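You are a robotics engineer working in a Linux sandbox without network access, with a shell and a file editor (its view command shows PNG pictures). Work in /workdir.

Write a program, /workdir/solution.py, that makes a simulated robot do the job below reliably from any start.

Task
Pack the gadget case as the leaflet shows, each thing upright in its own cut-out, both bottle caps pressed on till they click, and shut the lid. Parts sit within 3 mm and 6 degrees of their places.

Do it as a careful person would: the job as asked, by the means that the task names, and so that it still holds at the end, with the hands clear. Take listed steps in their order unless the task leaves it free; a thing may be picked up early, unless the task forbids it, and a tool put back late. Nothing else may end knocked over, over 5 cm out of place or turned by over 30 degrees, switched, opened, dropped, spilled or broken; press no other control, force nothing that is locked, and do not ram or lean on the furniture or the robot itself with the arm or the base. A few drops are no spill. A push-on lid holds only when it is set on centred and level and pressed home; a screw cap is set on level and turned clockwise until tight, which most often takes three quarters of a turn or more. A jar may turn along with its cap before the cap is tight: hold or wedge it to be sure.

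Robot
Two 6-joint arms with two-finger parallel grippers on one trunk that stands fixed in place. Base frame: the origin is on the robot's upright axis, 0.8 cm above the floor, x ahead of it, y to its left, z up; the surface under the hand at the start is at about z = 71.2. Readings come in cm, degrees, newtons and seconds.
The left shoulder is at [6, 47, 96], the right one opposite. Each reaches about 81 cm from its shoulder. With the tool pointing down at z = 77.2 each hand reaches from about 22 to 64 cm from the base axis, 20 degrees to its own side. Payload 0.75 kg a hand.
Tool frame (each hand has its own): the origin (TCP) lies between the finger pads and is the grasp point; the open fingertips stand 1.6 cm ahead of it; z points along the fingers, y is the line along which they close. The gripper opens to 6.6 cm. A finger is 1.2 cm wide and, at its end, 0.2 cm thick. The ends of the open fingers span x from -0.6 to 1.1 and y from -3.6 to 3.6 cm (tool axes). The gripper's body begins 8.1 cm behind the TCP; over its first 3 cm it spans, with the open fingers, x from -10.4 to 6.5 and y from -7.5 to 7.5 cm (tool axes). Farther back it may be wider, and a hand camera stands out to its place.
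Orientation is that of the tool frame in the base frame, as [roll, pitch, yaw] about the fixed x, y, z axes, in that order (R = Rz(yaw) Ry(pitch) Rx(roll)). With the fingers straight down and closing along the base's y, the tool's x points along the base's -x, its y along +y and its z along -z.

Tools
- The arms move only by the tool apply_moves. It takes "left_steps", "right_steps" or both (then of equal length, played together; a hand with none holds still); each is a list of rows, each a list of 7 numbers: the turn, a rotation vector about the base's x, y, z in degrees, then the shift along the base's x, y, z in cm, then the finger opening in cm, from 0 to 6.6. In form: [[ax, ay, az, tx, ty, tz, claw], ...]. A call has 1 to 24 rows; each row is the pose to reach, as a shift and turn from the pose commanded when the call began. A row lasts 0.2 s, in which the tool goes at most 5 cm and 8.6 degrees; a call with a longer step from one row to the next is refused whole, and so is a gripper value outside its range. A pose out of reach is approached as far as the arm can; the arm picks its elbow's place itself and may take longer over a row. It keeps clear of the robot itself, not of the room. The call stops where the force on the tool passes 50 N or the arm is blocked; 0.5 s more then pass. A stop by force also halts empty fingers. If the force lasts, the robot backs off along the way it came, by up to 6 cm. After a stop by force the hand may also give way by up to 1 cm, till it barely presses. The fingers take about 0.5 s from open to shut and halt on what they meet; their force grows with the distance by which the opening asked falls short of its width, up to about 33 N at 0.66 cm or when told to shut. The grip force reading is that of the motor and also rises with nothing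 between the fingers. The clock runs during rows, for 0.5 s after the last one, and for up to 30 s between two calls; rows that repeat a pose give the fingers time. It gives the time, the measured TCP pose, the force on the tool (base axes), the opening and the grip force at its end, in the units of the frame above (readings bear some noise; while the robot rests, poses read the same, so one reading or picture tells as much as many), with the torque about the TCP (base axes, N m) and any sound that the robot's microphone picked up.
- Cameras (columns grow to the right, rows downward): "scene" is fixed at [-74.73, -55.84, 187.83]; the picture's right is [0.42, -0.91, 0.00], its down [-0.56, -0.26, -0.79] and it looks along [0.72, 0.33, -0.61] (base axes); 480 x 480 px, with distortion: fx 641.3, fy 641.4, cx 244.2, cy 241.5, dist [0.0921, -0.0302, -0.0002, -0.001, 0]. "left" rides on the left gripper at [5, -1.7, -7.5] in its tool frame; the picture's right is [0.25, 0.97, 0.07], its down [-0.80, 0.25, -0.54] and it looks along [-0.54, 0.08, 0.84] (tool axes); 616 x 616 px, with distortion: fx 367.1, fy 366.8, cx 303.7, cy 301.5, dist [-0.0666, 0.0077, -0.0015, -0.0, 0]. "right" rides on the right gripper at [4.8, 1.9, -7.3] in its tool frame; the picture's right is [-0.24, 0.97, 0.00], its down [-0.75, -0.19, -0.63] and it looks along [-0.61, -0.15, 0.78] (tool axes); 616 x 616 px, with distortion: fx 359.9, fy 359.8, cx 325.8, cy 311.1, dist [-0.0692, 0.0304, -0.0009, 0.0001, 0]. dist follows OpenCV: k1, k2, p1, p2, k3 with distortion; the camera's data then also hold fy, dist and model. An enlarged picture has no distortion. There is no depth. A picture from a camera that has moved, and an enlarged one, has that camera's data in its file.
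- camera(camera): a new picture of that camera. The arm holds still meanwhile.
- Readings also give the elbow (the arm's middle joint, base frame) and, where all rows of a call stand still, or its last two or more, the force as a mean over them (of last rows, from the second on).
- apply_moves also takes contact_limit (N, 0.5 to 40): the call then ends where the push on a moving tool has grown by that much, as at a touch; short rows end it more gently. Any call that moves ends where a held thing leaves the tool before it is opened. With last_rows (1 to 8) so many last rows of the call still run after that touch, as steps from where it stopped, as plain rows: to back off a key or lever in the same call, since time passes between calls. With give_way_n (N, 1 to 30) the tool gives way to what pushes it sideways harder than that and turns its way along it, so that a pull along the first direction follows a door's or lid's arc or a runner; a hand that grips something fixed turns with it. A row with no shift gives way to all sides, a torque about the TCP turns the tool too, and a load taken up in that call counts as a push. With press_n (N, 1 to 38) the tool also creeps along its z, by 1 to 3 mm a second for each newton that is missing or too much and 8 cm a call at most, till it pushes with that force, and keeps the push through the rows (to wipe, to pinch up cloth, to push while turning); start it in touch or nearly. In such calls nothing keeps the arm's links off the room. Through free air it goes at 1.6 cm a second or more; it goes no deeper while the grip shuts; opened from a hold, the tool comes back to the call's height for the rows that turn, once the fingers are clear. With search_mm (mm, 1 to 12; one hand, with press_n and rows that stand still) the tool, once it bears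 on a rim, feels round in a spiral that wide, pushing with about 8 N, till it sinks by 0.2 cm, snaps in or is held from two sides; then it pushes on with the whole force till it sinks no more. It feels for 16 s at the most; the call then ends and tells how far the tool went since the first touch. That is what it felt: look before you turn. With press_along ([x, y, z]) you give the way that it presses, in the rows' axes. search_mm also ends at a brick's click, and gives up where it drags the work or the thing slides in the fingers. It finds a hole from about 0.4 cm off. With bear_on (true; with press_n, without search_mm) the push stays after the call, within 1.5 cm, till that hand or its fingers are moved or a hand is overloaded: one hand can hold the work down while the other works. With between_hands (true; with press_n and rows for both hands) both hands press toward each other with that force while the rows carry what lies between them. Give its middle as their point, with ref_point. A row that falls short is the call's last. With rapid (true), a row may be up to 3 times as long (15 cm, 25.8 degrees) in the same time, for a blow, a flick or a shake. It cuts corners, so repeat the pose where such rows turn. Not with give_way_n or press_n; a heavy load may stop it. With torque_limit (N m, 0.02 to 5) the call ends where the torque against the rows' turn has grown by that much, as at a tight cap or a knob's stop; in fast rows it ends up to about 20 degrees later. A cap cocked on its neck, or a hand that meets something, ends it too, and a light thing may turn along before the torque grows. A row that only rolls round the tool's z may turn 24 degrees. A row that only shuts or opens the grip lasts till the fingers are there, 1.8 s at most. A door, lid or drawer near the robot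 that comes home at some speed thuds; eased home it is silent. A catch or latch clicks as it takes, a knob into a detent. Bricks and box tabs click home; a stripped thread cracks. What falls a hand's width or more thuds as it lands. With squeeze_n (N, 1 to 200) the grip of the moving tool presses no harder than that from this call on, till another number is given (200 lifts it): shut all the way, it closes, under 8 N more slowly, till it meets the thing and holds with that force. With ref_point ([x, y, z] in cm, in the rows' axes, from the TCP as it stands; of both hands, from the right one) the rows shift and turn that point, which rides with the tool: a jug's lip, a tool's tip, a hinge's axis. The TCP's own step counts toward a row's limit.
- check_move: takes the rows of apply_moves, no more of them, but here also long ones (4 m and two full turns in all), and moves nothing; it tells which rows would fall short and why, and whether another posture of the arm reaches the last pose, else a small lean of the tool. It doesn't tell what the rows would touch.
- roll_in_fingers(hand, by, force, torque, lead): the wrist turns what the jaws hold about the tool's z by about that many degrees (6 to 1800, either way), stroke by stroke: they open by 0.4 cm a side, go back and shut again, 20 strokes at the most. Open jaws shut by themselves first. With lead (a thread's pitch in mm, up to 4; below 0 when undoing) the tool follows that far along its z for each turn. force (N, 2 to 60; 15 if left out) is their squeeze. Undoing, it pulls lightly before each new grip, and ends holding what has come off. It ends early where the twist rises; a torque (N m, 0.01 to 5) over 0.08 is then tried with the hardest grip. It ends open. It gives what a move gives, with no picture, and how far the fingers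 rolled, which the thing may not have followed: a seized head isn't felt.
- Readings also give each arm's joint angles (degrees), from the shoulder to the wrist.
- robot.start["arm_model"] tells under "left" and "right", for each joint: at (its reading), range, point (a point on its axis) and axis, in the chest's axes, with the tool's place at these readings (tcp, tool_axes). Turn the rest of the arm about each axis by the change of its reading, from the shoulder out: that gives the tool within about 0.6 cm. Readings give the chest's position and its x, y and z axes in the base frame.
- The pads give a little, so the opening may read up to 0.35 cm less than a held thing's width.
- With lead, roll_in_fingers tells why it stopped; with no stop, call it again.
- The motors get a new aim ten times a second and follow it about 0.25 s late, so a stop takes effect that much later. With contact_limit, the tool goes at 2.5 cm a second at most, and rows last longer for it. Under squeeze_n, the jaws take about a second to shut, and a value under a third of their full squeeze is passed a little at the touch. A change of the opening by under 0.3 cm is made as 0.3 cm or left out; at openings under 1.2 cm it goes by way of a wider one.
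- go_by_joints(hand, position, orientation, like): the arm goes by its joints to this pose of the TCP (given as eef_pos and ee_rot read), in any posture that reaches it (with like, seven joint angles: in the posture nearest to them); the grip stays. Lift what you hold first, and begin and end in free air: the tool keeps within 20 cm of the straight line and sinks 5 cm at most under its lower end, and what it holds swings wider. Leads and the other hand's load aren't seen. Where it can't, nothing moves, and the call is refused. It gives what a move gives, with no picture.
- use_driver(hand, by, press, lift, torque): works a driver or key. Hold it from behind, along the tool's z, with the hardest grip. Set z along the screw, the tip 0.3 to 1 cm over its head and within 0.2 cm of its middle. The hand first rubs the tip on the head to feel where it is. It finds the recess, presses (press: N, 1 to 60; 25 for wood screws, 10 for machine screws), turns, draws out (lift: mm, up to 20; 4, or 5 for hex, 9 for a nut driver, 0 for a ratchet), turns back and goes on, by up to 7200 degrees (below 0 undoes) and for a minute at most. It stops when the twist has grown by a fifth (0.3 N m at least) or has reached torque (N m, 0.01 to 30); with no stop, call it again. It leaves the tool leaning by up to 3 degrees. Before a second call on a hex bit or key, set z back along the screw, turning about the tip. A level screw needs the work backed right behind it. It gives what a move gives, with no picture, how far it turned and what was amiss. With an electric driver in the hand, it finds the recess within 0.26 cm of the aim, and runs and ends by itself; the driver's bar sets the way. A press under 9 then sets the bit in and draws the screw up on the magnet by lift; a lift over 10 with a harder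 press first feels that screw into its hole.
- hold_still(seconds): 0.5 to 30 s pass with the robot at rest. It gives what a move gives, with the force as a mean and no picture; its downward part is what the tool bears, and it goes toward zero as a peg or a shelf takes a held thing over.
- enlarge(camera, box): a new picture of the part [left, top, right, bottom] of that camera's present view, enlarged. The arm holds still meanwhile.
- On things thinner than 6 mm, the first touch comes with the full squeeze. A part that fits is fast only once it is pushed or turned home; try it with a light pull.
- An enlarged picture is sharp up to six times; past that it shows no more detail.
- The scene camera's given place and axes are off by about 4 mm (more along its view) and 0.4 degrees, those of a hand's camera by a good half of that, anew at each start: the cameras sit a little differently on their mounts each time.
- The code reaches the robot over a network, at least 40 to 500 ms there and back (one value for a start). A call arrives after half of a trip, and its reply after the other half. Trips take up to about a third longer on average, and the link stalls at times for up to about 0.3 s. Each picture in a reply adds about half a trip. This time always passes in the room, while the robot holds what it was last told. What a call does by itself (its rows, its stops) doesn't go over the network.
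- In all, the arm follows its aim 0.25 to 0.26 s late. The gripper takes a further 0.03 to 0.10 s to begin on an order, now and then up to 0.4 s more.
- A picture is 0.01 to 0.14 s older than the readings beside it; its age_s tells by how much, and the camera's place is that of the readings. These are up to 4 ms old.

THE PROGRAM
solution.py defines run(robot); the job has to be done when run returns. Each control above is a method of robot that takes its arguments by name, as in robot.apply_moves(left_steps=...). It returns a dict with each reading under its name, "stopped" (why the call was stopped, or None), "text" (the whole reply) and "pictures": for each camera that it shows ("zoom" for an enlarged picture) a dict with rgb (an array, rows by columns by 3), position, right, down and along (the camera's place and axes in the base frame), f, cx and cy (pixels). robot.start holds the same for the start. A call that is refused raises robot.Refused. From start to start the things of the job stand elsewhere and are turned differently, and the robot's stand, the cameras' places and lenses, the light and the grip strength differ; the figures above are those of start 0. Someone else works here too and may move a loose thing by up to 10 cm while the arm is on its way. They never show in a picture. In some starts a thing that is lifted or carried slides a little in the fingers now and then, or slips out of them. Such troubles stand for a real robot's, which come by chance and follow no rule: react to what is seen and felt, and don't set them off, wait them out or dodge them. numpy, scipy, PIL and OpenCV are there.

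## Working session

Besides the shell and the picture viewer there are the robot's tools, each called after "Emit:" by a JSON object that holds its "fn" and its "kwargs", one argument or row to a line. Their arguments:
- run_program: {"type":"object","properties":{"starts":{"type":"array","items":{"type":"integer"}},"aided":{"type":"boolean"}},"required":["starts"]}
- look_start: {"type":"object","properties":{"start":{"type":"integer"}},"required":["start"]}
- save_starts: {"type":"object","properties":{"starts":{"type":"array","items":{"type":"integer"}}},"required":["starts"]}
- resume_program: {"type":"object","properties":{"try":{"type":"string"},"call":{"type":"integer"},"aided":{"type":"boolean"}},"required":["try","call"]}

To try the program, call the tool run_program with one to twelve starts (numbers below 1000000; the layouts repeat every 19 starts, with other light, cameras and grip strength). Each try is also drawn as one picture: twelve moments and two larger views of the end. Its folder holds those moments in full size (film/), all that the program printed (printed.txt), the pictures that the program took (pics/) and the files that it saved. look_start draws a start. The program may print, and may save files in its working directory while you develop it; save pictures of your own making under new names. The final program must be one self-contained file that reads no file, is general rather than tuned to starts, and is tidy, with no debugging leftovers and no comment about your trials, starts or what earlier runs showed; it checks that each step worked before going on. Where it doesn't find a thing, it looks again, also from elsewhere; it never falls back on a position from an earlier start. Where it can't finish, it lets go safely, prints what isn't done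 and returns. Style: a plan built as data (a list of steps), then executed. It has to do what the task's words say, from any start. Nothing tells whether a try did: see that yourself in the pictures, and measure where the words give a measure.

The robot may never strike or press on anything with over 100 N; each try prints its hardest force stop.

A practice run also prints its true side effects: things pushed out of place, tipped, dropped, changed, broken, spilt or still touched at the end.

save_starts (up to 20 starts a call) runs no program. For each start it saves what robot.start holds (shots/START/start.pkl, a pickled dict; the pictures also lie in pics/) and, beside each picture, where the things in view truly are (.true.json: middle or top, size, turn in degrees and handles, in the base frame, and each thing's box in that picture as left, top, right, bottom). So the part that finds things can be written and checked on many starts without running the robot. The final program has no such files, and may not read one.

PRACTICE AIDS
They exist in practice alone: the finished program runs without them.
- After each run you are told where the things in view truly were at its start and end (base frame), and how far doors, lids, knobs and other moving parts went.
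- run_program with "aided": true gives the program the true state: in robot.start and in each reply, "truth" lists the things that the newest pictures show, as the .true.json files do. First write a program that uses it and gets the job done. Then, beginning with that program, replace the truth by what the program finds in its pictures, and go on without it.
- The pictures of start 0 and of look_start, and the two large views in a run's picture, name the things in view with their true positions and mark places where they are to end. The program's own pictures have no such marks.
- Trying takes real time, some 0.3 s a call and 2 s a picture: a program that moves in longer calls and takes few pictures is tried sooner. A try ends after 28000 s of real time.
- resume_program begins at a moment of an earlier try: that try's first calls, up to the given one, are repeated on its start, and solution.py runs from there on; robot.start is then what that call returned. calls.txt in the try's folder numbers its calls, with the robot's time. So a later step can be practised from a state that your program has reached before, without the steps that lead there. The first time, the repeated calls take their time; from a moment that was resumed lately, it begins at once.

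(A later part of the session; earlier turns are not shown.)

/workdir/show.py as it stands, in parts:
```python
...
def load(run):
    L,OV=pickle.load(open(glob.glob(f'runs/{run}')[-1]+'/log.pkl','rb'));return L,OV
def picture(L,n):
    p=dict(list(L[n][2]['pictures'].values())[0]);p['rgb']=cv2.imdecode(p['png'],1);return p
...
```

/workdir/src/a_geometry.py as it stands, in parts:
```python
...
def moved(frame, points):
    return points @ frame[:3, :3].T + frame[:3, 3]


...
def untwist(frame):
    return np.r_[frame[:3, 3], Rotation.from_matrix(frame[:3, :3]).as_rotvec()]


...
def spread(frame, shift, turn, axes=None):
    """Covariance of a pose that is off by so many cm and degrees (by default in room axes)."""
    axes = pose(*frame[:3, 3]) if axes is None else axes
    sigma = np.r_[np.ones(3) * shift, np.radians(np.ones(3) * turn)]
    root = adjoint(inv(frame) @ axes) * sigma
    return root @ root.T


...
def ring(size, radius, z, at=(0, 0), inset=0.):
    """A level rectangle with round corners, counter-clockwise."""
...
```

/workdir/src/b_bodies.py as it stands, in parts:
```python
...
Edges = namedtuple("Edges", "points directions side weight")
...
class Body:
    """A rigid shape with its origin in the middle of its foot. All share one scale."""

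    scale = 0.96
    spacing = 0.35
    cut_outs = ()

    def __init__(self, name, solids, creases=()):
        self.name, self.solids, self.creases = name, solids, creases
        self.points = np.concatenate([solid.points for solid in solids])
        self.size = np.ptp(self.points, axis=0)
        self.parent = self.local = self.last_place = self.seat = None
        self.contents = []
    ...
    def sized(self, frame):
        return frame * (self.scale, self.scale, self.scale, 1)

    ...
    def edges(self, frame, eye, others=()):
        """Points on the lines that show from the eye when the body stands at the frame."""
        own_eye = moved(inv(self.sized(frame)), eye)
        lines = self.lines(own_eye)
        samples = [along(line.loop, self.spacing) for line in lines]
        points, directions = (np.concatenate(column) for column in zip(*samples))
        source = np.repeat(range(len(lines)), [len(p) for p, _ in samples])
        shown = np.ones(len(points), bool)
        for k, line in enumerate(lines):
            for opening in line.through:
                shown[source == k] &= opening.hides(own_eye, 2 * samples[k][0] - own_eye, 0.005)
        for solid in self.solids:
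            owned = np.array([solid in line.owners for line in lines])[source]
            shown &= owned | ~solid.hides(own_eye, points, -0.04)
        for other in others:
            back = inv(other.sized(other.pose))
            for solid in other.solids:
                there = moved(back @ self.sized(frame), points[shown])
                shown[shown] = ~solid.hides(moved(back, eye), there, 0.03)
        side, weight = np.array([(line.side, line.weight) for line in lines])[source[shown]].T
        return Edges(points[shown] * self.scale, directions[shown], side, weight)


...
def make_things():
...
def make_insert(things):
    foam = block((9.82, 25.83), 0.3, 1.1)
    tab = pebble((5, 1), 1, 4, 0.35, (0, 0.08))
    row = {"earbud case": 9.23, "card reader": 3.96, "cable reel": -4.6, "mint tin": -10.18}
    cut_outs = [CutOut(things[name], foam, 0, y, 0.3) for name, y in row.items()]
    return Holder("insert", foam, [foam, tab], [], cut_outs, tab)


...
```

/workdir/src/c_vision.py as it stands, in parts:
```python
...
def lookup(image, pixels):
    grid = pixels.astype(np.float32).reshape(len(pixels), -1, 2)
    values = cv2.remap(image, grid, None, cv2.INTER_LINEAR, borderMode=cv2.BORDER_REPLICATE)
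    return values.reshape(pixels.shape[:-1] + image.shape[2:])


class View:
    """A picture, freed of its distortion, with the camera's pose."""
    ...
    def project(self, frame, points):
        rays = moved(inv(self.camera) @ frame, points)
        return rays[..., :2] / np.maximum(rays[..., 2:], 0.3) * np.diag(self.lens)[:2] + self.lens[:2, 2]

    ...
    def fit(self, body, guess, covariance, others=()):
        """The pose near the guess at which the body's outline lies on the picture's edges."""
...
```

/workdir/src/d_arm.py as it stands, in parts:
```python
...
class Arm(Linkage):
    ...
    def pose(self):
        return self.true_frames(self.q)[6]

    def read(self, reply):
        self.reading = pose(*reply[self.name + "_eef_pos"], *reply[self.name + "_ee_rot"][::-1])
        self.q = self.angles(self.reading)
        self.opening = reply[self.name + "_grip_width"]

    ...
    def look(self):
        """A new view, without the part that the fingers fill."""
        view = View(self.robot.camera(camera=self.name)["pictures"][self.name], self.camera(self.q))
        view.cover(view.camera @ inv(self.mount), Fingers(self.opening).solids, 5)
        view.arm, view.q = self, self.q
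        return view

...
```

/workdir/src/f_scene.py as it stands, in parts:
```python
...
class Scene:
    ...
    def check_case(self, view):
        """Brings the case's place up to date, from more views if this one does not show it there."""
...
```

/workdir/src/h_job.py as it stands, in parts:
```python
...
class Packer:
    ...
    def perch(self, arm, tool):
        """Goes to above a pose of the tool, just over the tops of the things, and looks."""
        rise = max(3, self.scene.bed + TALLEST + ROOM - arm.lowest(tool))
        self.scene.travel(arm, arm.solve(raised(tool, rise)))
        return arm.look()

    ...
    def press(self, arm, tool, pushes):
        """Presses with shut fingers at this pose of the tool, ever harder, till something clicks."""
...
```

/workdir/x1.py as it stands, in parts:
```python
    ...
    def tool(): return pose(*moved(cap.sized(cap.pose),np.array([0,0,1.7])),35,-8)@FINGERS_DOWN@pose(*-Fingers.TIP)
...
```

```bash
cd /workdir && cat src/g_plan.py src/h_job.py src/z_run.py x1.py rec.py
```

```text
# ---------------------------------------------------------------- choosing grasps and stops

# tool: the tool's pose in the thing's frame.
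Grasp = namedtuple("Grasp", "arm tool width")
RELAY_COST = 3.


def grasps(thing, arm):
    """Grasps on opposite sides of a thing, at every tilt about the line between the pads."""
    points = thing.handle.points
    low, high = points[:, 2].min(), points[:, 2].max()
    if thing.seat.holder.colour:
        height = 1.05
    else:
        height = max(thing.seat.depth + 0.8, low + 0.85, high - 1.2)
    found = []
    for yaw in (0,) if thing.is_round else (0, 90, 180, 270):
        length, width, _ = np.ptp(moved(pose(yaw=yaw), points), axis=0) * thing.scale
        shifts = (-0.2 * length, 0, 0.2 * length) if length > 5 else (0,)
        found += [Grasp(arm, pose(0, 0, height * thing.scale, yaw) @ pose(shift, pitch=180 + tilt)
                        @ pose(*-Fingers.PAD), width)
                  for shift in shifts for tilt in range(-50, 51, 5) if width < WIDE_OPEN - 0.75]
    return found


def efforts(thing, options, frames):
    """The cost of having the thing at each frame, in each of its like turns, with each grasp."""
    turned = frames[:, None] @ np.array([pose(yaw=yaw) for yaw in thing.same])
    costs = []
    for arm, tool, width in options:
        tools = turned @ tool
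        spare = np.minimum(leeway(arm.solve_roughly(tools)) - 3, leeway(arm.solve_roughly(raised(tools, 9))) - 3)
        tilt = np.degrees(np.arccos(np.clip(-tools[..., 2, 2], -1, 1)))
        sight = (tool @ arm.mount)[:3, 3]
        blind = math.exp(-(norm(sight[:2]) / 2.5) ** 2) * (2 if thing.size[2] > 0.7 * thing.size[0] else 0.3)
        cost = (tilt / 30) ** 2 + np.exp(-spare.clip(0) / 3) + blind + max(0, 2 * (width - 5)) + 0.5 * norm(moved(tool, Fingers.PAD)[:2])
        costs.append(np.where((spare > 0) & (tilt < 56), cost, np.inf))
    return np.stack(costs, -1)


def widened(image, radius):
    return cv2.dilate(image, cv2.getStructuringElement(cv2.MORPH_ELLIPSE, (2 * round(radius) + 1,) * 2))


def height_map(scene, thing, cell):
    """Heights over the case's foot, in its unscaled frame; negative where nothing may rest."""
    middle = int(60 / cell)
    heights = np.full((2 * middle, 2 * middle), -2, np.float32)
    back, packed = inv(scene.case.sized(scene.case.pose)), scene.case.family()

    def paint(points, height):
        cv2.fillConvexPoly(heights, cv2.convexHull(np.int32(points[:, :2] / cell + middle + 0.5)), height)

    for tray in scene.trays:
        paint(moved(back, tray), TRAY_FLOOR)
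    heights = widened(heights, (0.4 + 0.12 * thing.size[:2].max()) / cell)
    for body in sorted(scene.bodies(thing), key=lambda body: body.pose[2, 3]):
        frame = back @ body.sized(body.pose)
        for solid in body.solids:
            top = moved(frame, solid.points[solid.points[:, 2] > solid.points[:, 2].max() - 0.01])
            height = top[:, 2].mean() if body in packed else -1 - top[:, 2].max()
            paint(moved(frame, solid.points), -abs(height))
            paint(top, height)
        for cut_out in body.cut_outs if body in packed else ():
            paint(moved(frame, cut_out.rings[2]), -1)
    return heights


def relay_stops(scene, thing):
    """Level places that bear the thing and have room for it: on the trays, in or on the case."""
    cell = 0.2
    heights = height_map(scene, thing, cell)
    highest = widened(abs(heights), 0.6 / cell)
    places = [(*(inv(scene.case.sized(scene.case.pose)) @ body.pose)[:2, 3],
               heading(inv(scene.case.pose) @ body.pose) + yaw)
              for body in (*scene.case.family()[1:], thing) for yaw in range(0, 360, 45)]
    places += [(x, y, yaw // 15 % 24 * 15) for x, y, yaw in
               np.random.default_rng(0).normal((-5, 0, 0), (6, 18, 360), (40000, 3)) if abs(y) < 42]
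    ways, margin = np.exp(1j * np.radians(np.arange(0, 360, 15))), min(1., 0.28 * thing.size[:2].min())

    @cache
    def footprint(yaw):
        outline = moved(pose(yaw=yaw), ring(thing.size, thing.size[0] * thing.is_round, 0))[:, :2] / cell
        area = np.zeros((161, 161), np.uint8)
        for share, value in ((1, 1), (1 - 0.5 / thing.size[:2].min(), 2)):
            cv2.fillConvexPoly(area, np.int32(share * outline + 80.5), value)
        rows, columns = np.array(np.nonzero(area)) - 80
        sole = area[area > 0] == 2
        return (rows * len(heights) + columns, sole,
                cell * (np.outer(columns, ways.real) + np.outer(rows, ways.imag)))

    stops = []
    for x, y, yaw in places:
        cells, sole, spans = footprint(yaw)
        cells = cells + round((y + 60) / cell) * len(heights) + round((x + 60) / cell)
        rest = highest.take(cells).max()
        if 0 < rest < 6 and spans[sole & (heights.take(cells) > rest - 0.05)].max(0, initial=0).min() > margin:
            stop = Stop(scene.case, pose(x, y, rest, yaw), 0.)
            stops.append(stop if rest > 1 else Stop(None, stop.pose, 0.3))
    return stops[:400 if thing.is_round else 1200]


def next_move(scene, thing, random, whim):
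    """The first move of the cheapest way to the thing's seat: a grasp or, if it is held, a stop.

    The way may pass stops where the thing is taken anew. Whim lets other ways have a turn."""
    held = isinstance(thing.parent, Arm)
    options = [grasp for arm in scene.arms for grasp in grasps(thing, arm)]
    if held:
        options.append(Grasp(thing.parent, inv(thing.local), thing.parent.opening))
    obstacles = Obstacles(scene.bodies(thing) + scene.fences, scene.bed + TRAY_FLOOR)
    hands = {(arm, width): [arm.balls(min(WIDE_OPEN, width + more)) for more in (1.2, 0.5)]
             for arm, width in {(grasp.arm, grasp.width) for grasp in options}}
    fancy = whim * random.random(len(options))
    stops = [Stop(None, thing.pose, 0), thing.seat]
    for limit in (RELAY_COST + 1, 100):
        costs = efforts(thing, options, np.array([stop.pose for stop in stops])) + fancy
        checked = np.zeros(costs.shape, bool)
        if held:
            costs[0], costs[0, 0, -1], checked[0] = np.inf, 0, True
        table = costs.min(1)
        while True:
            total, visits = cheapest_chain(table)
            if total > limit:
                break
            visits = [(stop, costs[stop, :, option].argmin(), option) for stop, option in visits]
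            if all(checked[visit] for visit in visits):
                stop, turn, option = visits[held]
                turn = pose(yaw=thing.same[turn])
                if held:
                    return stops[stop]._replace(local=stops[stop].local @ turn)
                return options[option]._replace(tool=turn @ options[option].tool)
            for stop, turn, option in (visit for visit in visits if not checked[visit]):
                arm, tool, width = options[option]
                tool = raised(stops[stop].pose @ pose(yaw=thing.same[turn]) @ tool, 0.5)
                frames = arm.frames(arm.angles(tool))
                gap = obstacles.clearance(frames, hands[arm, width][int(stop == 1)])
                costs[stop, turn, option] += np.inf if gap < 0.2 else max(0, 10 * (0.5 - gap))
                checked[stop, turn, option] = True
                table[stop, option] = costs[stop, :, option].min()
        stops += relay_stops(scene, thing)
    raise Trouble(f"no arm can take the {thing.name} to its place")


def cheapest_chain(table):
    """The cost and the visits (stop, grasp) of the best way from stop 0 to stop 1."""
    stops, options = map(np.arange, table.shape)
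    rest, rounds = table[1], []
    for _ in range(3):
        taken = (table + rest).argmin(1)
        onward = table[stops, taken] + rest[taken] + RELAY_COST
        onward[:2] = np.inf, 0
        left = (table + onward[:, None]).argmin(0)
        rest = table[left, options] + onward[left]
        rounds.append((left, taken))
    option = (table[0] + rest).argmin()
    total, visits = table[0, option] + rest[option], [(0, option)]
    for left, taken in reversed(rounds):
        stop = left[option]
        if stop != 1:
            visits += [(stop, option), (stop, taken[stop])]
            option = taken[stop]
    return total, visits + [(1, option)]
# ---------------------------------------------------------------- handling the things

class Packer:
    """Carries out the steps of the plan."""

    def __init__(self, robot):
        self.scene = Scene(robot)
        self.random = np.random.default_rng(0)

    def look_round(self):
        scene = self.scene
        for arm in scene.arms:
            arm.take_aim(max(2, 100 - arm.reading[2, 3]))
        for arm in scene.arms:
            arm.swing(scene.home(arm))
        scene.survey()

    def perch(self, arm, tool):
        """Goes to above a pose of the tool, just over the tops of the things, and looks."""
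        rise = max(3, self.scene.bed + TALLEST + ROOM - arm.lowest(tool))
        self.scene.travel(arm, arm.solve(raised(tool, rise)))
        return arm.look()

    def pick_up(self, thing, grasp):
        scene, arm = self.scene, grasp.arm
        arm.claw = min(WIDE_OPEN, grasp.width + 1.3)
        planned = thing.pose @ grasp.tool

        def goal_in(view):
            scene.check_thing(thing, view)
            if norm(untwist(inv(planned) @ thing.pose @ grasp.tool)[3:]) > 0.3:
                raise Trouble(f"the {thing.name} lies another way round")
            return thing.pose @ grasp.tool

        goal = goal_in(self.perch(arm, planned))
        hover = moved(thing.sized(thing.pose), thing.handle.points)[:, 2].max() + 0.9 - arm.lowest(goal)
        arm.glide(raised(goal, hover))
        goal = goal_in(arm.look())
        arm.glide(raised(goal, hover - 0.3), goal, speed=4)
        arm.grip(0, 10 if thing is scene.insert else 200)
        if not -0.6 - 0.15 * grasp.width * (thing is scene.insert) < arm.opening - grasp.width < 0.2:
            arm.grip(grasp.width + 1.3)
            raise Trouble(f"the fingers did not close on the {thing.name}")
        pads = pose(*Fingers.PAD)
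        miss = untwist(inv(arm.pose @ pads) @ goal @ pads) * (1, 0, 1, 0, 1, 0)
        arm.load, arm.hold = thing, pads @ twist(miss) @ inv(grasp.tool @ pads)
        thing.put(arm.pose @ arm.hold, arm)

    def set_down(self, thing, stop):
        scene, arm = self.scene, thing.parent
        is_seat, hover = stop.depth > 0.5, stop.depth * Body.scale + 0.8

        def goal(rise=0.):
            return raised(stop.pose @ inv(thing.local), rise)

        def take_in(view):
            scene.check_load(view)
            if stop.holder:
                scene.check_case(view)

        take_in(self.perch(arm, goal()))
        arm.glide(goal(hover), speed=5)
        take_in(arm.look())
        arm.heard_click = False
        arm.glide(goal(hover - 0.4), goal(-0.1), speed=2.5, push=3 if is_seat else 1)
        high = (thing.pose - stop.pose)[2, 3]
        if high > max(0.5, stop.depth - 1.1):
            arm.glide(goal(hover))
            raise Trouble(f"the {thing.name} stays {high:.1f} cm too high")
        arm.load = None
        thing.put(stop.pose, stop.holder)
        arm.grip(arm.opening + (1.6 if thing is scene.insert else 0.8))
        self.inspect(arm, thing, stop)

    def inspect(self, arm, thing, stop):
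        scene = self.scene
        arm.glide(raised(arm.pose, max(4, scene.bed + TALLEST + ROOM - arm.lowest(arm.pose))), speed=6)
        view = arm.look()
        if stop.holder:
            scene.check_case(view)
        scene.check_thing(thing, view, 3 if stop.holder else 0.2)
        off = inv(stop.pose) @ thing.pose
        if stop.depth > 0.5 and norm(off[:3, 3]) < 0.3:
            thing.local = thing.seat.local

    def press(self, arm, tool, pushes):
        """Presses with shut fingers at this pose of the tool, ever harder, till something clicks."""
        arm.heard_click = False
        arm.glide(raised(tool, 0.6))
        for push in pushes:
            arm.glide(raised(tool, -0.15), speed=2, push=push)
            if arm.heard_click:
                break
        arm.glide(raised(tool, 3))

    def pack(self, name):
        scene, thing, troubles = self.scene, self.scene.things[name], []
        for _ in range(16):
            if thing.is_packed:
                return
            try:
                if thing.local is None:
                    scene.search(thing)
                move = next_move(scene, thing, self.random, 0.4 * len(troubles))
                (self.pick_up if isinstance(move, Grasp) else self.set_down)(thing, move)
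            except Trouble as trouble:
                troubles.append(trouble)
                if len(troubles) > 2:
                    break
        raise Trouble(troubles[-1] if troubles else "it does not stay in its place")
def run(robot):
    packer = Packer(robot)
    packer.look_round()
    first = ["battery bank", "mouse"][::1 if packer.scene.case.pose[1, 3] > 0 else -1]
    for name in first + ["folding charger", "fast charger", "mist bottle", "adaptor", "cologne", "flashlight", "lip balm",
                         "blue cap", "gold cap", "insert", "earbud case", "mint tin", "card reader", "cable reel"]:
        packer.pack(name)
resume('011_start13',428)
def _run(robot):
    P=Packer(robot);P.look_round();S=P.scene;arm=S.arms[1];cap=S.things['blue cap']
    def tool(): return pose(*moved(cap.sized(cap.pose),np.array([0,0,1.7])),35,-8)@FINGERS_DOWN@pose(*-Fingers.TIP)
    arm.claw=0;S.check_case(P.perch(arm,tool()));P.press(arm,tool(),(3,8,14,20,26,32,38));arm.look()
    try:
        for n in ["insert", "earbud case", "mint tin", "card reader", "cable reel"]: P.pack(n)
    finally: _checkpoint(P,'lid')
    def at(angle,back=0):
        p=moved(S.lid.sized(S.lid.opened(S.case,angle)),np.array([-15,13.2*arm.side,1.]))
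        return pose(*p,heading(S.case.pose),-80)@FINGERS_DOWN@pose(*-Fingers.PAD-(0,0,back))
    arm.claw=2.5;S.travel(arm,arm.solve(at(105,5)));v=arm.look();S.sight(S.lid,v,S.lid.pose,.3,1);arm.glide(at(105),speed=4);arm.grip(0,8)
    for a,b in((105,85),(85,60)):
        arm.trace([at(x) for x in a+(b-a)*eased(12)]);S.lid.put(S.lid.opened(S.case,b),S.case);v=arm.look();S.sight(S.lid,v,S.lid.pose,.3,1)
    arm.grip(2);arm.look();arm.glide(at(60,8),speed=4);arm.look()


# ======== development recorder (not part of the final program)
import pickle as _pk, time as _time, traceback as _tb
np.set_printoptions(suppress=True);_LOG=[];_NOTES=[];_OV={}
def note(*a):
    _NOTES.append('[%d] '%(len(_LOG)-1)+' '.join(str(np.round(x,2)) if isinstance(x,(np.ndarray,float,np.floating)) else str(x) for x in a))
class _Rec:
    def __init__(s,r): s._r=r;s.start=_RESUME or r.start;s.Refused=r.Refused;s._add('start',{},s.start)
    def _add(s,name,kw,r):
        d=dict(r);d['pictures']={c:{**{k:v for k,v in p.items() if k!='rgb'},'png':cv2.imencode('.png',p['rgb'])[1]} for c,p in r.get('pictures',{}).items()}
        _LOG.append((name,kw,d))
        snd=[l for l in r['text'].split('\n') if l.lower().startswith(('sound','heard')) or 'thud' in l or 'click' in l or 'out of reach' in l] if name!='start' else []
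        if snd or r.get('stopped'): note('REPLY',r.get('stopped'),snd)
    def __getattr__(s,name):
        def call(**kw):
            try: r=getattr(s._r,name)(**kw)
            except s._r.Refused as e: _LOG.append((name,kw,str(e)));note('REFUSED',name,e);raise
            s._add(name,kw,r);return r
        return call
_look=Arm.look;_fit=View.fit;_run=run
def _look2(s):
    v=_look(s);v.n=len(_LOG)-1;return v
def _fit2(s,body,guess,cov,others=(),*a,**k):
    f=_fit(s,body,guess,cov,others,*a,**k);d=untwist(inv(guess)@f.pose);n=getattr(s,'n',0)
    note('   fit v%d'%n,body.name,'m%.2f s%.0f'%(f.match,f.seen),(f.pose-guess)[:3,3],np.degrees(d[3:]).round(1))
    e=body.edges(f.pose,s.eye,others);_OV.setdefault(n,[]).append((body.name,f.match,np.float32(s.project(f.pose,e.points)),f.pose,guess,s.camera,Body.scale));return f
def _wrap(cls,name,before=None,after=None):
    f=getattr(cls,name)
    def g(*a,**k):
        if before: before(*a,**k)
        r=f(*a,**k)
        if after: after(r,*a,**k)
        return r
    setattr(cls,name,g)
import sys as _sys
def _followed(r,a,path,push=0):
    W=a.true_frames(path[-1])[6];p=a.load.local[:3,3] if a.load else Fingers.TIP;R=_LOG[-1][2]
    note(' ',_sys._getframe(2).f_code.co_name[:2],a.name[0],'miss',moved(a.pose,p)-moved(W,p),np.degrees(untwist(a.pose@inv(W))[3:]).round(1),'F',np.round(R[a.name+'_wrist_force']),'w',a.opening,*(['push',push] if push else []))
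_wrap(Arm,'follow',after=_followed)
_wrap(Arm,'grip',after=lambda r,a,*x,**k:note('  grip',a.claw,'->',a.opening,_LOG[-1][2][a.name+'_grasp_force']))
_wrap(Packer,'pick_up',before=lambda s,t,g:note('PICK',t.name,g.arm.name,t.pose[:3,3],'w',g.width,'tool z',(t.pose@g.tool)[:3,2],'x',(t.pose@g.tool)[:3,0]))
_wrap(Packer,'set_down',before=lambda s,t,st:note('PUT',t.name,st.holder and st.holder.name,st.local[:3,3],round(heading(st.local)),'depth',st.depth))
def _checkpoint(s,name=''):
    arms=s.scene.arms;r=arms[0].robot
    for a in arms: a.robot=None
    _STATES[len(_LOG)-1]=(name,_pk.dumps((Body.scale,s.scene.calibration.values,[(a.mount,a.errors,a.aim,a.claw) for a in arms],s.scene.trays,s.scene.lid.angle,{b.name:(b.pose,b.is_packed) for b in s.scene.bodies()})))
    for a in arms: a.robot=r
    note('STEP',name)
_STATES={};_TROUBLES=[]
_wrap(Packer,'pack',before=_checkpoint)
def _trouble(s,*a): Exception.__init__(s,*a);note('TROUBLE',*a);_TROUBLES.append('%d %s'%(len(_LOG)-1,a[0]))
Trouble.__init__=_trouble
def resume(run,n):
    global _RESUME
    L,_=_pk.load(open(f'/workdir/runs/{run}/log.pkl','rb'));st=_pk.loads(_pk.load(open(f'/workdir/runs/{run}/states.pkl','rb'))[n][1])
    while 'left_eef_pos' not in L[n][2]: n-=1
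    _RESUME={**L[n][2],'pictures':{c:{**p,'rgb':cv2.imdecode(p['png'],1)} for c,p in L[0][2]['pictures'].items()}};del L
    def restore(s):
        S=s.scene;Body.scale,v,A,S.trays,S.lid.angle,B=st;S.calibration.values=v[:62]
        for a,x in zip(S.arms,A): a.mount,a.errors,a.aim,a.claw=x
        S.case.put(B['case'][0]);S.lid.put(B['lid'][0],S.case)
        for k,t in S.things.items():
            if k in B:
                t.put(B[k][0])
                if B[k][1]: t.parent,t.local=t.seat.holder,t.seat.local
    Packer.look_round=restore
_RESUME=None
Arm.look=_look2;View.fit=_fit2
def run(robot):
    t0=_time.time();c0=_time.process_time()
    try: _run(_Rec(robot))
    except Trouble: pass
    except Exception: print(_tb.format_exc()[-200:]);note(_tb.format_exc())
    print(' | '.join(_TROUBLES)[:700]);_pk.dump(_STATES,open('states.pkl','wb'))
    print('calls',len(_LOG),'pics',sum(l[0]=='camera' for l in _LOG),'real %.0f cpu %.0f'%(_time.time()-t0,_time.process_time()-c0))
    _pk.dump((_LOG,_OV),open('log.pkl','wb'));open('notes.txt','w').write('\n'.join(_NOTES)+'\n')
```

```bash
cd /workdir && cat show.py n.sh build.sh; ls runs runs/013_start13; cat runs/013_start13/printed.txt | tail -40; rm -f tmp/*.png; python show.py 013_13 13-31 s=400 c=3
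```

```text
# show.py RUN n1 n2 .. [s=400] [c=3] [z=name]  : recorded pictures with their fits
import sys
from dev import *
def load(run):
    L,OV=pickle.load(open(glob.glob(f'runs/{run}')[-1]+'/log.pkl','rb'));return L,OV
def picture(L,n):
    p=dict(list(L[n][2]['pictures'].values())[0]);p['rgb']=cv2.imdecode(p['png'],1);return p
def overlay(L,OV,n,size=400,zoom=None):
    v=View(picture(L,n),np.eye(4));c=np.array(v.rgb.shape[:2])/2;h=c[0];F=OV.get(n,[])
    best={}
    for f in F:
        if f[0] not in best or f[1]>=best[f[0]][1]: best[f[0]]=f
    for f in best.values():
        if zoom and zoom in f[0] and len(f[2]): u=f[2].clip(0,616);c=(u.min(0)+u.max(0))/2;h=np.ptp(u,axis=0).max()*.9+10
    k=size/2/h;M=np.array([[-k,0,k*c[0]+size/2],[0,-k,k*c[1]+size/2]])
    im=cv2.warpAffine((255*(v.rgb/255)**.75).astype(np.uint8),M,(size,size),flags=cv2.INTER_CUBIC)
    for f in best.values():
        for u in f[2]@M[:,:2].T+M[:,2]:
            if abs(u).max()<1e4: cv2.circle(im,tuple((u*16).astype(int)),9,(0,255,0) if f[1]>.5 else (255,0,0),-1,cv2.LINE_AA,4)
    return lab(im,f'{n}{L[n][1]["camera"][0]}')
if __name__=='__main__':
    kw=dict(a.split('=') for a in sys.argv[1:] if '=' in a);ims=[]
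    for a in sys.argv[1:]:
        if '=' in a: continue
        if '_' in a: L,OV=load(a.replace('_','_start'));continue
        lo,hi=(a.split('-')*2)[:2]
        ims+=[overlay(L,OV,n,int(kw.get('s',400)),kw.get('z')) for n in range(int(lo),min(int(hi)+1,len(L))) if L[n][0]=='camera']
    mont(ims,int(kw.get('c',3)),'tmp/a.png')
#!/bin/sh
# n.sh 011_4 from to [grep]
awk -F'[][]' -v a=$2 -v b=$3 '$2>=a && $2<=b' runs/$(echo $1|sed s/_/_start/)/notes.txt | grep -E "${4:-.}" | sed -E 's/ +/ /g; s/\[ /[/g; s/ \]/]/g; s/-0\.([] ])/0\1/g; s/([0-9])\.([] ])/\1\2/g; s/([^0-9])0\./\1./g; s/ fit v[0-9]+//; s/ miss//'
#!/bin/sh
# build.sh [dev]
cd /workdir; python - "$@" <<'P'
import glob,sys
s='\n\n'.join(open(f).read() for f in sorted(glob.glob('src/[a-z]_*.py')))
for f in sys.argv[1:]: s+='\n\n'+open(f).read()
open('solution.py','w').write(s);compile(s,'solution.py','exec');print(s.count('\n'),'lines')
P
runs:
002_start1
003_start0
004_start0
004_start1
004_start10
004_start11
004_start2
004_start3
004_start4
004_start5
004_start6
004_start7
004_start8
004_start9
005_start0
006_start1
007_start9
008_start0
008_start4
009_start0
009_start3
010_start1
010_start10
010_start11
010_start13
010_start16
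010_start18
010_start2
010_start4
010_start5
010_start6
010_start7
010_start8
011_start1
011_start13
011_start4
012_start13
013_start13

runs/013_start13:
calls.txt
film
film.png
log.pkl
notes.txt
pics
printed.txt
solution.py
states.pkl
33 the case is not to be seen | 43 the case is not to be seen | 53 the case is not to be seen | 53 the case is not to be seen
calls 54 pics 16 real 240 cpu 63
```

View /workdir/tmp/a.png

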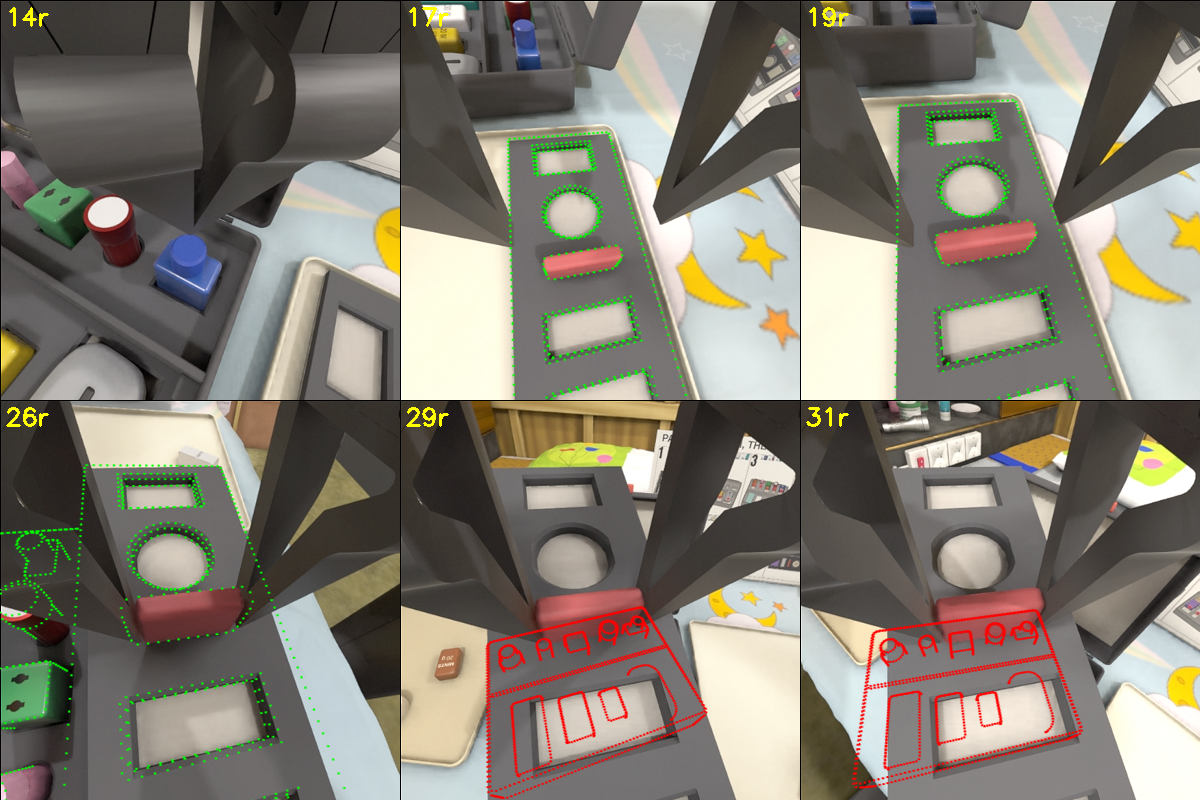

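```bash
cd /workdir && cat dev.py && cat > t15.py <<'E'
from show import *
L,OV=load('013_start13')
f=[f for f in OV[26] if f[0]=='insert'][0]
Body.scale=f[6];v=View(picture(L,26),f[5]);T=make_things();ins=make_insert(T)
fr=f[4]
# rectified top view at foam top
X,Y=np.meshgrid(np.arange(-7,7,.025),np.arange(-14,10,.025),indexing='ij')
px=v.project(ins.sized(fr),np.dstack([X,Y,0*X+1.1]))
im=lookup((255*(v.rgb/255)**.7).astype(np.uint8),px).copy()
for loop in [ring((9.82,25.83),0,1.1)]+[c.rings[2] for c in ins.cut_outs]:
    cv2.polylines(im,[np.int32(np.c_[(loop[:,1]+14)/.025,(loop[:,0]+7)/.025])],True,(0,255,0),1)
cv2.imwrite('tmp/b.png',im[...,::-1])
for n in (14,26,36): print([t for t in L[n][2].get('truth',[]) if 'insert' in str(t)])
E
python t15.py
```

```text
import glob
from util import *
import geo
for f in sorted(glob.glob('/workdir/src/[a-y]_*.py')): exec(compile(open(f).read(),f,'exec'))
np.set_printoptions(precision=3,suppress=True,linewidth=170)
TN={'mini battery bank':'battery bank','travel mouse':'mouse','cologne bottle':'cologne','travel adaptor':'adaptor','mini flashlight':'flashlight','body mist bottle':'mist bottle','cologne cap':'gold cap','mist cap':'blue cap','foam insert':'insert','gadget case':'case'}
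def tpose(t): return pose(*t['centre'][:2],t['foot_top_z'][0],t['yaw']+90)
def draw(v,items,crop=None,size=300,gamma=.7):
    """items: (body,pose,others)"""
    E=[(b.edges(T,v.eye,o),T) for b,T,o in items]
    if crop:
        uv=v.project(items[0][0].sized(items[0][1]),np.concatenate([s.points for s in items[0][0].solids])).clip(0,len(v.rgb));c=(uv.min(0)+uv.max(0))/2;h=np.ptp(uv,axis=0).max()/2*crop+4
    else: c=np.array(v.rgb.shape[:2])/2;h=c[0]
    k=size/2/h;M=np.array([[-k,0,k*c[0]+size/2],[0,-k,k*c[1]+size/2]])
    im=cv2.warpAffine((255*(v.rgb/255)**gamma*(1-(1-v.open[...,None])*[.25,.25,0])).astype(np.uint8),M,(size,size),flags=cv2.INTER_CUBIC)
    for e,T in E:
        for u,s,w in zip(v.project(T,e.points)@M[:,:2].T+M[:,2],e.side,e.weight):
            if abs(u).max()<1e4: cv2.circle(im,tuple((u*16).astype(int)),14,(0,255,0) if w<.5 else (255,0,255) if s==0 else (255,0,0),-1,cv2.LINE_AA,4)
    return im
def setup(run,fn,cn):
    P=pics(run);th=make_things();case=make_case(th);arms={}
    for h,sd in(('left',1),('right',-1)):
        Ms=[]
        for p in P:
            if p['cam']==h and p['kind']!='zoom' and p['n'] in fn:
                M=inv(geo.toolpose(p['st'],h))@geo.campose(p);f=View(p,M).fit(Fingers(p['st'][h+'_grip_width']),np.eye(4),spread(np.eye(4),.3,.05,M));Ms.append((f.match,inv(f.pose)@M))
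        arms[h]=Linkage(sd,max(Ms,key=lambda m:m[0])[1])
    cal=Calibration(list(arms.values()));an=None
    def view(p):
        a=arms[p['cam']];q=a.angles(geo.toolpose(p['st'],p['cam']));C=a.camera(q)
        nominal=geo.toolpose(p['st'],p['cam'])@inv(geo.toolpose(first[p['cam']]['st'],p['cam']))@geo.campose(first[p['cam']])
        v=View(p,C@inv(nominal)@geo.campose(p) if p['kind']=='zoom' else C);v.cover(C@inv(a.mount),Fingers(p['st'][p['cam']+'_grip_width']).solids,5);v.q=q;v.n=p['n'];return v
    first={p['cam']:p for p in P if p['n']==0}
    for p in P:
        if p['n'] in cn and p['kind'] in arms:
            v=view(p);T=tpose(p['truth']['gadget case']);a=arms[p['cam']]
            f=v.fit(case,T,spread(T,.7,2.5,a.true_frames(v.q)[5]));an=an or cal.new_anchor(f.pose);pre=untwist(inv(cal.anchored(an))@f.pose)
            cal.add(a,v.q,f,an);print(p['n'],'%.2f'%f.match,pre[:3].round(2),np.degrees(pre[3:]).round(2),cal.values[[0,1,-3,-2,-1]].round(3))
    case.put(cal.anchored(an))
    return P,th,case,arms,cal,view
def cached(run):
    D=pickle.load(open(f'cache/cache_{run}.pkl','rb'))
    for k in('CV','SV'):
        vs=[]
        for d in D[k]:
            v=View.__new__(View);v.__dict__=d;v.open=np.float32(v.open);v.tones=cv2.transform(np.float32(v.rgb),OPPONENT);vs.append(v)
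        D[k]=vs
    D['true']=(D['T']['case']['size'][0]+D['T']['case']['size'][1])/46;Body.scale=D['scale'];return D
RUNS=['009_start0','009_start3']+['010_start%d'%k for k in(1,4,5,6,8,10,11,13,16,18)]
[{'name': 'foam insert', 'centre': [50.3, -32.3, 73.7], 'size': [25.7, 9.8, 4.0], 'yaw': 83.0, 'tilt': 0, 'foot_top_z': [71.7, 75.7]}]
[{'name': 'foam insert', 'centre': [42.1, -0.5, 82.4], 'size': [25.7, 9.8, 4.0], 'yaw': -94.0, 'tilt': 1, 'foot_top_z': [80.3, 84.5]}]
[{'name': 'foam insert', 'centre': [41.9, -0.5, 82.2], 'size': [25.7, 9.8, 4.0], 'yaw': -93.0, 'tilt': 2, 'foot_top_z': [80.0, 84.5]}]
```

View /workdir/tmp/b.png

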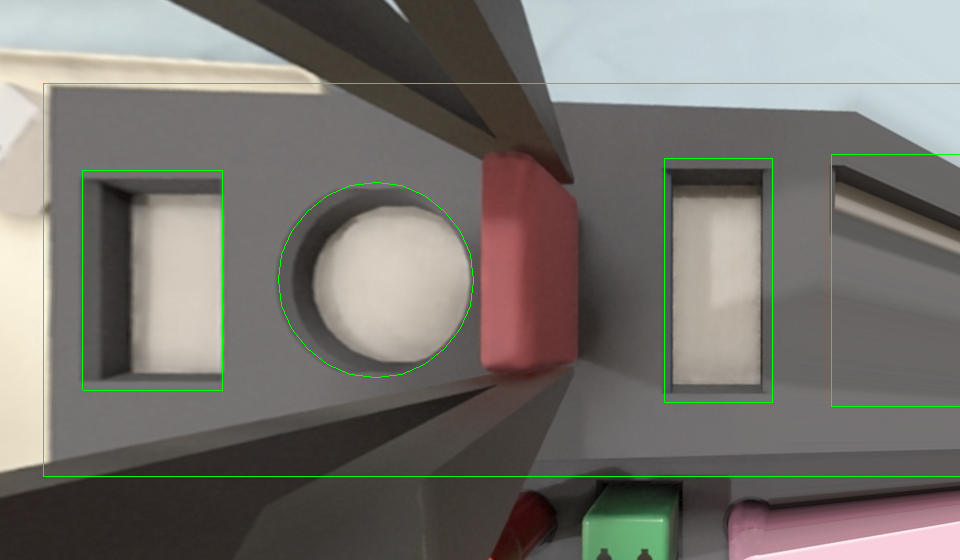

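```bash
cd /workdir
python - <<'E'
import re
def sub(f,a,b):
    s=open(f).read();assert s.count(a)==1,(f,a,s.count(a));open(f,'w').write(s.replace(a,b))
open('ed.py','w').write('''def sub(f,a,b):
    import glob
    f=(glob.glob('/workdir/src/'+f+'_*.py') or [f])[0];s=open(f).read();assert s.count(a)==1,(f,a,s.count(a));open(f,'w').write(s.replace(a,b))
def between(f,a,z,b):
    import glob
    f=(glob.glob('/workdir/src/'+f+'_*.py') or [f])[0];s=open(f).read();assert s.count(a)==1,(f,a,s.count(a));i=s.index(a);j=s.index(z,i+1) if z else len(s);open(f,'w').write(s[:i]+b+s[j:])
''')
from ed import *
sub('b','''    """A rigid shape with its origin in the middle of its foot. All share one scale."""

    scale = 0.96
''','''    """A shape with its origin in the middle of its foot. All share one scale.

    girth: what a grip leaves of its size along x."""

    scale, girth = 0.96, 1.
''')
sub('b','frame * (self.scale, self.scale, self.scale, 1)','frame * (self.scale * self.girth, self.scale, self.scale, 1)')
sub('b','Edges(points[shown] * self.scale,','Edges(moved(self.sized(pose()), points[shown]),')
E
cat > t15.py <<'E'
from show import *
L,OV=load('013_start13')
for n in (26,36,46):
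  f=[f for f in OV[n] if f[0]=='insert'][0]
  Body.scale=f[6];v=View(picture(L,n),f[5]);T=make_things();ins=make_insert(T)
  for g in (.86,.88,.9,.92,.94):
    ins.girth=g;r=v.fit(ins,f[4],spread(f[4],.15,2));d=untwist(inv(f[4])@r.pose);print(n,g,round(r.match,2),d[:3].round(2),np.degrees(d[3:]).round(1))
import json
for k in (0,19):
  print([(t['name'][:8],t['centre'][:2],t.get('yaw')) for t in (lambda j:j['things'] if isinstance(j,dict) else j)(json.load(open(glob.glob(f'shots/{k}/pics/*scene*.true.json')[0])))][:8])
E
python t15.py
```

```text
26 0.86 0.48 [ 0.15 -0.05  0.01] [-0.  -1.1 -0. ]
26 0.88 0.5 [ 0.15 -0.05 -0.01] [-0.  -0.6 -0.2]
26 0.9 0.48 [ 0.1  -0.05  0.  ] [-0.   1.  -0.2]
26 0.92 0.48 [ 0.03 -0.05  0.01] [-0.1 -0.1 -0.2]
26 0.94 0.5 [-0.01 -0.05  0.  ] [-0.1 -1.2 -0.1]
36 0.86 0.49 [ 0.15 -0.05  0.  ] [ 0.  -1.3  0. ]
36 0.88 0.49 [ 0.15 -0.05 -0.  ] [ 0.  -0.5 -0.2]
36 0.9 0.49 [ 0.1  -0.05  0.  ] [ 0.   1.  -0.1]
36 0.92 0.48 [ 0.03 -0.05  0.01] [-0.  -1.1 -0.2]
36 0.94 0.51 [-0.   -0.05 -0.  ] [-0.1 -0.6 -0.1]
46 0.86 0.47 [ 0.15 -0.04  0.01] [ 0.1 -0.9  0. ]
46 0.88 0.48 [ 0.14 -0.04  0.01] [ 0.2 -0.2 -0.1]
46 0.9 0.48 [ 0.1  -0.05  0.  ] [ 0.1  1.  -0.1]
46 0.92 0.48 [ 0.03 -0.04  0.02] [ 0.1  0.5 -0.2]
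46 0.94 0.5 [ 0.   -0.05 -0.01] [-0.   0.3 -0.1]
[('gadget c', [50.7, 5.5], -106.0), ('foam ins', [50.4, -29.2], 77.0), ('mini bat', [36.4, -17.9], 75.0), ('folding ', [48.1, 27.9], 65.0), ('fast cha', [57.0, 44.4], -58.0), ('travel m', [67.6, 39.4], 24.0), ('cologne ', [49.1, 45.8], -40.0), ('lip balm', [38.7, -32.6], 17.0)]
[('gadget c', [50.7, 5.5], -106.0), ('foam ins', [50.4, -29.2], 77.0), ('mini bat', [36.4, -17.9], 75.0), ('folding ', [48.1, 27.9], 65.0), ('fast cha', [57.0, 44.4], -58.0), ('travel m', [67.6, 39.4], 24.0), ('cologne ', [49.1, 45.8], -40.0), ('lip balm', [38.7, -32.6], 17.0)]
```

```bash
cd /workdir && python - <<'E'
from ed import *
sub('b','''    """A shape with its origin in the middle of its foot. All share one scale.

    girth: what a grip leaves of its size along x."""

    scale, girth = 0.96, 1.
''','''    """A rigid shape with its origin in the middle of its foot. All share one scale."""

    scale = 0.96
''')
sub('b','frame * (self.scale * self.girth, self.scale, self.scale, 1)','frame * (self.scale, self.scale, self.scale, 1)')
sub('b','Edges(moved(self.sized(pose()), points[shown]),','Edges(points[shown] * self.scale,')
sub('g','for yaw in (0,) if thing.is_round else (0, 90, 180, 270):','for yaw in range(0, 360, 360 if thing.is_round else 180 if thing.cut_outs else 90):')
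sub('h','-0.6 - 0.15 * grasp.width * (thing is scene.insert) <','-0.6 <')
sub('h','(1.6 if thing is scene.insert else 0.8)','0.8')
sub('x1.py',"    arm.claw=0;S.check_case(P.perch(arm,tool()));P.press(arm,tool(),(3,8,14,20,26,32,38));arm.look()\n","")
E
./build.sh rec.py x1.py
```

```text
1639 lines
```

Emit:
{"fn": "resume_program", "kwargs": {
  "try": "011_start13",
  "call": 428,
  "aided": true
}}

```text
start 13: the program ran to its end; ended at 1020 s after 33 calls; force stops 0; side effects: pack insert is still touched; picture: runs/014_start13/film.png
truly, at the start (base frame, cm): gadget case middle [47.1, 0.0, 73.8], turned -94.0 degrees; foam insert middle [50.3, -32.3, 73.7], turned 83.0 degrees; mini battery bank middle [34.7, -21.1, 72.9], turned 89.0 degrees; folding charger middle [39.2, 21.6, 73.0], turned 84.0 degrees; fast charger middle [46.0, 38.4, 73.0], turned 105.0 degrees; travel mouse middle [57.8, 36.8, 73.1], turned -141.0 degrees; cologne bottle middle [55.3, 31.4, 75.0], turned -50.0 degrees; lip balm middle [39.9, -33.2, 75.0], turned 169.0 degrees; travel adaptor middle [40.0, 39.9, 74.3], turned -108.0 degrees; mini flashlight middle [41.6, -27.5, 75.1], turned -50.0 degrees; body mist bottle middle [46.9, 32.4, 74.8], turned 11.0 degrees; earbud case middle [57.0, 19.2, 72.9], turned 39.0 degrees; card reader middle [33.0, -29.2, 72.7], turned 49.0 degrees; cable reel middle [38.7, 28.6, 72.9], turned 178.0 degrees; mint tin middle [46.2, 23.5, 72.7], turned 104.0 degrees; cologne cap middle [32.4, -38.2, 72.6], turned -1.0 degrees
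truly, at the end (base frame, cm): gadget case middle [46.3, -0.6, 73.8], turned -94.0 degrees; foam insert middle [31.6, 5.2, 96.8], turned 84.0 degrees; mini battery bank middle [42.7, 8.5, 73.1], turned -94.0 degrees; folding charger middle [42.3, 2.5, 73.2], turned -93.0 degrees; fast charger middle [42.0, -2.7, 73.2], turned -92.0 degrees; travel mouse middle [41.7, -8.6, 73.3], turned -94.0 degrees; cologne bottle middle [52.1, 8.9, 75.1], turned -157.0 degrees; lip balm middle [51.9, 4.1, 75.2], turned 81.0 degrees; travel adaptor middle [51.6, -0.6, 74.5], turned 86.0 degrees; mini flashlight middle [51.1, -5.6, 75.3], turned -140.0 degrees; body mist bottle middle [50.8, -10.7, 75.0], turned 86.0 degrees; earbud case middle [57.0, 19.2, 72.9], turned 39.0 degrees; card reader middle [33.0, -29.2, 72.7], turned 49.0 degrees; cable reel middle [38.7, 28.6, 72.9], turned 178.0 degrees; cologne cap middle [52.1, 8.9, 78.2], turned -81.0 degrees; mist cap middle [50.8, -10.7, 77.9], turned 42.0 degrees
20 the case is not to be seen | 24 the insert is not seen in the fingers | 33 the case is not to be seen | 33 the case is not to be seen
calls 34 pics 11 real 159 cpu 41
```

```bash
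cd /workdir && ./n.sh 014_13 0 27; rm -f tmp/*.png; python show.py 014_13 7-14 21-27 s=500 c=3
```

```text
[0] STEP insert
[0] PICK insert right [50.56 -32.08 72.11] w 1.0 tool z [-.08 .01 -1] x [-.99 .12 .08]
[1] sw l [.04 -.08 .09] [-.1 -.3 0] F [8 -4 1] w 2.85
[2] sw l [.18 -.01 .1] [.1 -.2 .1] F [3 -2 3] w 2.85
[3] sw r [-.01 0 .03] [0 -.1 -.2] F [-8 -3 1] w 2.28
[4] insert m.81 s117 [-.02 -.13 -.04] [.1 0 0]
[4] insert m.81 s117 [-.02 -.13 -.04] [0 0 0]
[5] tr r [-.01 -.04 .05] [-.1 -.2 -.2] F [0 2 3] w 2.28
[6] insert m.79 s82 [0 -.02 -.03] [0 0 0]
[6] insert m.79 s83 [0 -.02 -.03] [0 .1 .1]
[7] tr r [-.02 .04 .04] [.1 0 -.3] F [1 1 2] w 2.28
[8] grip .0 -> .87 10.4
[8] PUT insert case [-4.2 0 3.58] 0 depth 1.4
[9] tr r [-.1 -.09 -.24] [-.1 -.1 0] F [0 1 -5] w .8
[10] sw r [.02 -.05 -.05] [-.1 0 -.2] F [-8 -10 -3] w .8
[11] sw r [-.02 -.05 -.11] [-.3 0 -.4] F [-6 -8 -1] w .8
[12] sw r [-.01 -.08 -.07] [0 0 -.3] F [-4 -7 0] w .8
[13] insert m.42 s47 [-.03 -.06 -.1] [.3 -.9 -.1]
[13] case m.68 s6 [.07 -.05 .02] [0 -.1 .1]
[13] case m.70 s6 [.16 -.03 -.03] [0 0 .6]
[14] sw r [-.07 -.1 -.35] [-.4 .2 .3] F [1 1 -4] w .8
[15] sw r [.09 -.07 -.02] [-.1 -.2 .2] F [-1 0 -6] w .8
[17] sw r [-.01 .06 -.19] [-.1 .2 .1] F [9 12 4] w .8
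[19] sw r [.01 -.04 -.15] [-.1 .1 0] F [-3 -8 -2] w .8
[20] TROUBLE the case is not to be seen
[20] PUT insert case [-4.2 0 3.58] 0 depth 1.4
[21] sw r [-.14 -.08 -.41] [-.4 .2 .1] F [-3 -4 -1] w .8
[22] sw r [-.12 -.07 -.6] [-.2 .3 0] F [3 7 1] w .8
[23] sw r [-.1 -.13 -.54] [-.2 .3 -.3] F [-1 0 1] w .8
[24] insert m.42 s48 [-.03 -.06 -.1] [.4 -1 -.2]
[24] TROUBLE the insert is not seen in the fingers
[24] PUT insert case [-4.2 0 3.58] 0 depth 1.4
[25] sw r [.16 .16 .1] [.4 -.4 0] F [12 15 -2] w .8
[26] insert m.42 s47 [-.03 -.06 -.1] [.3 -1 -.2]
[26] case m.69 s8 [.06 -.05 .02] [0 -.1 .1]
[26] case m.72 s7 [.18 -.02 -.04] [0 0 .7]
[27] sw r [.04 -.1 -.19] [-.4 0 -.1] F [1 0 -6] w .8
```

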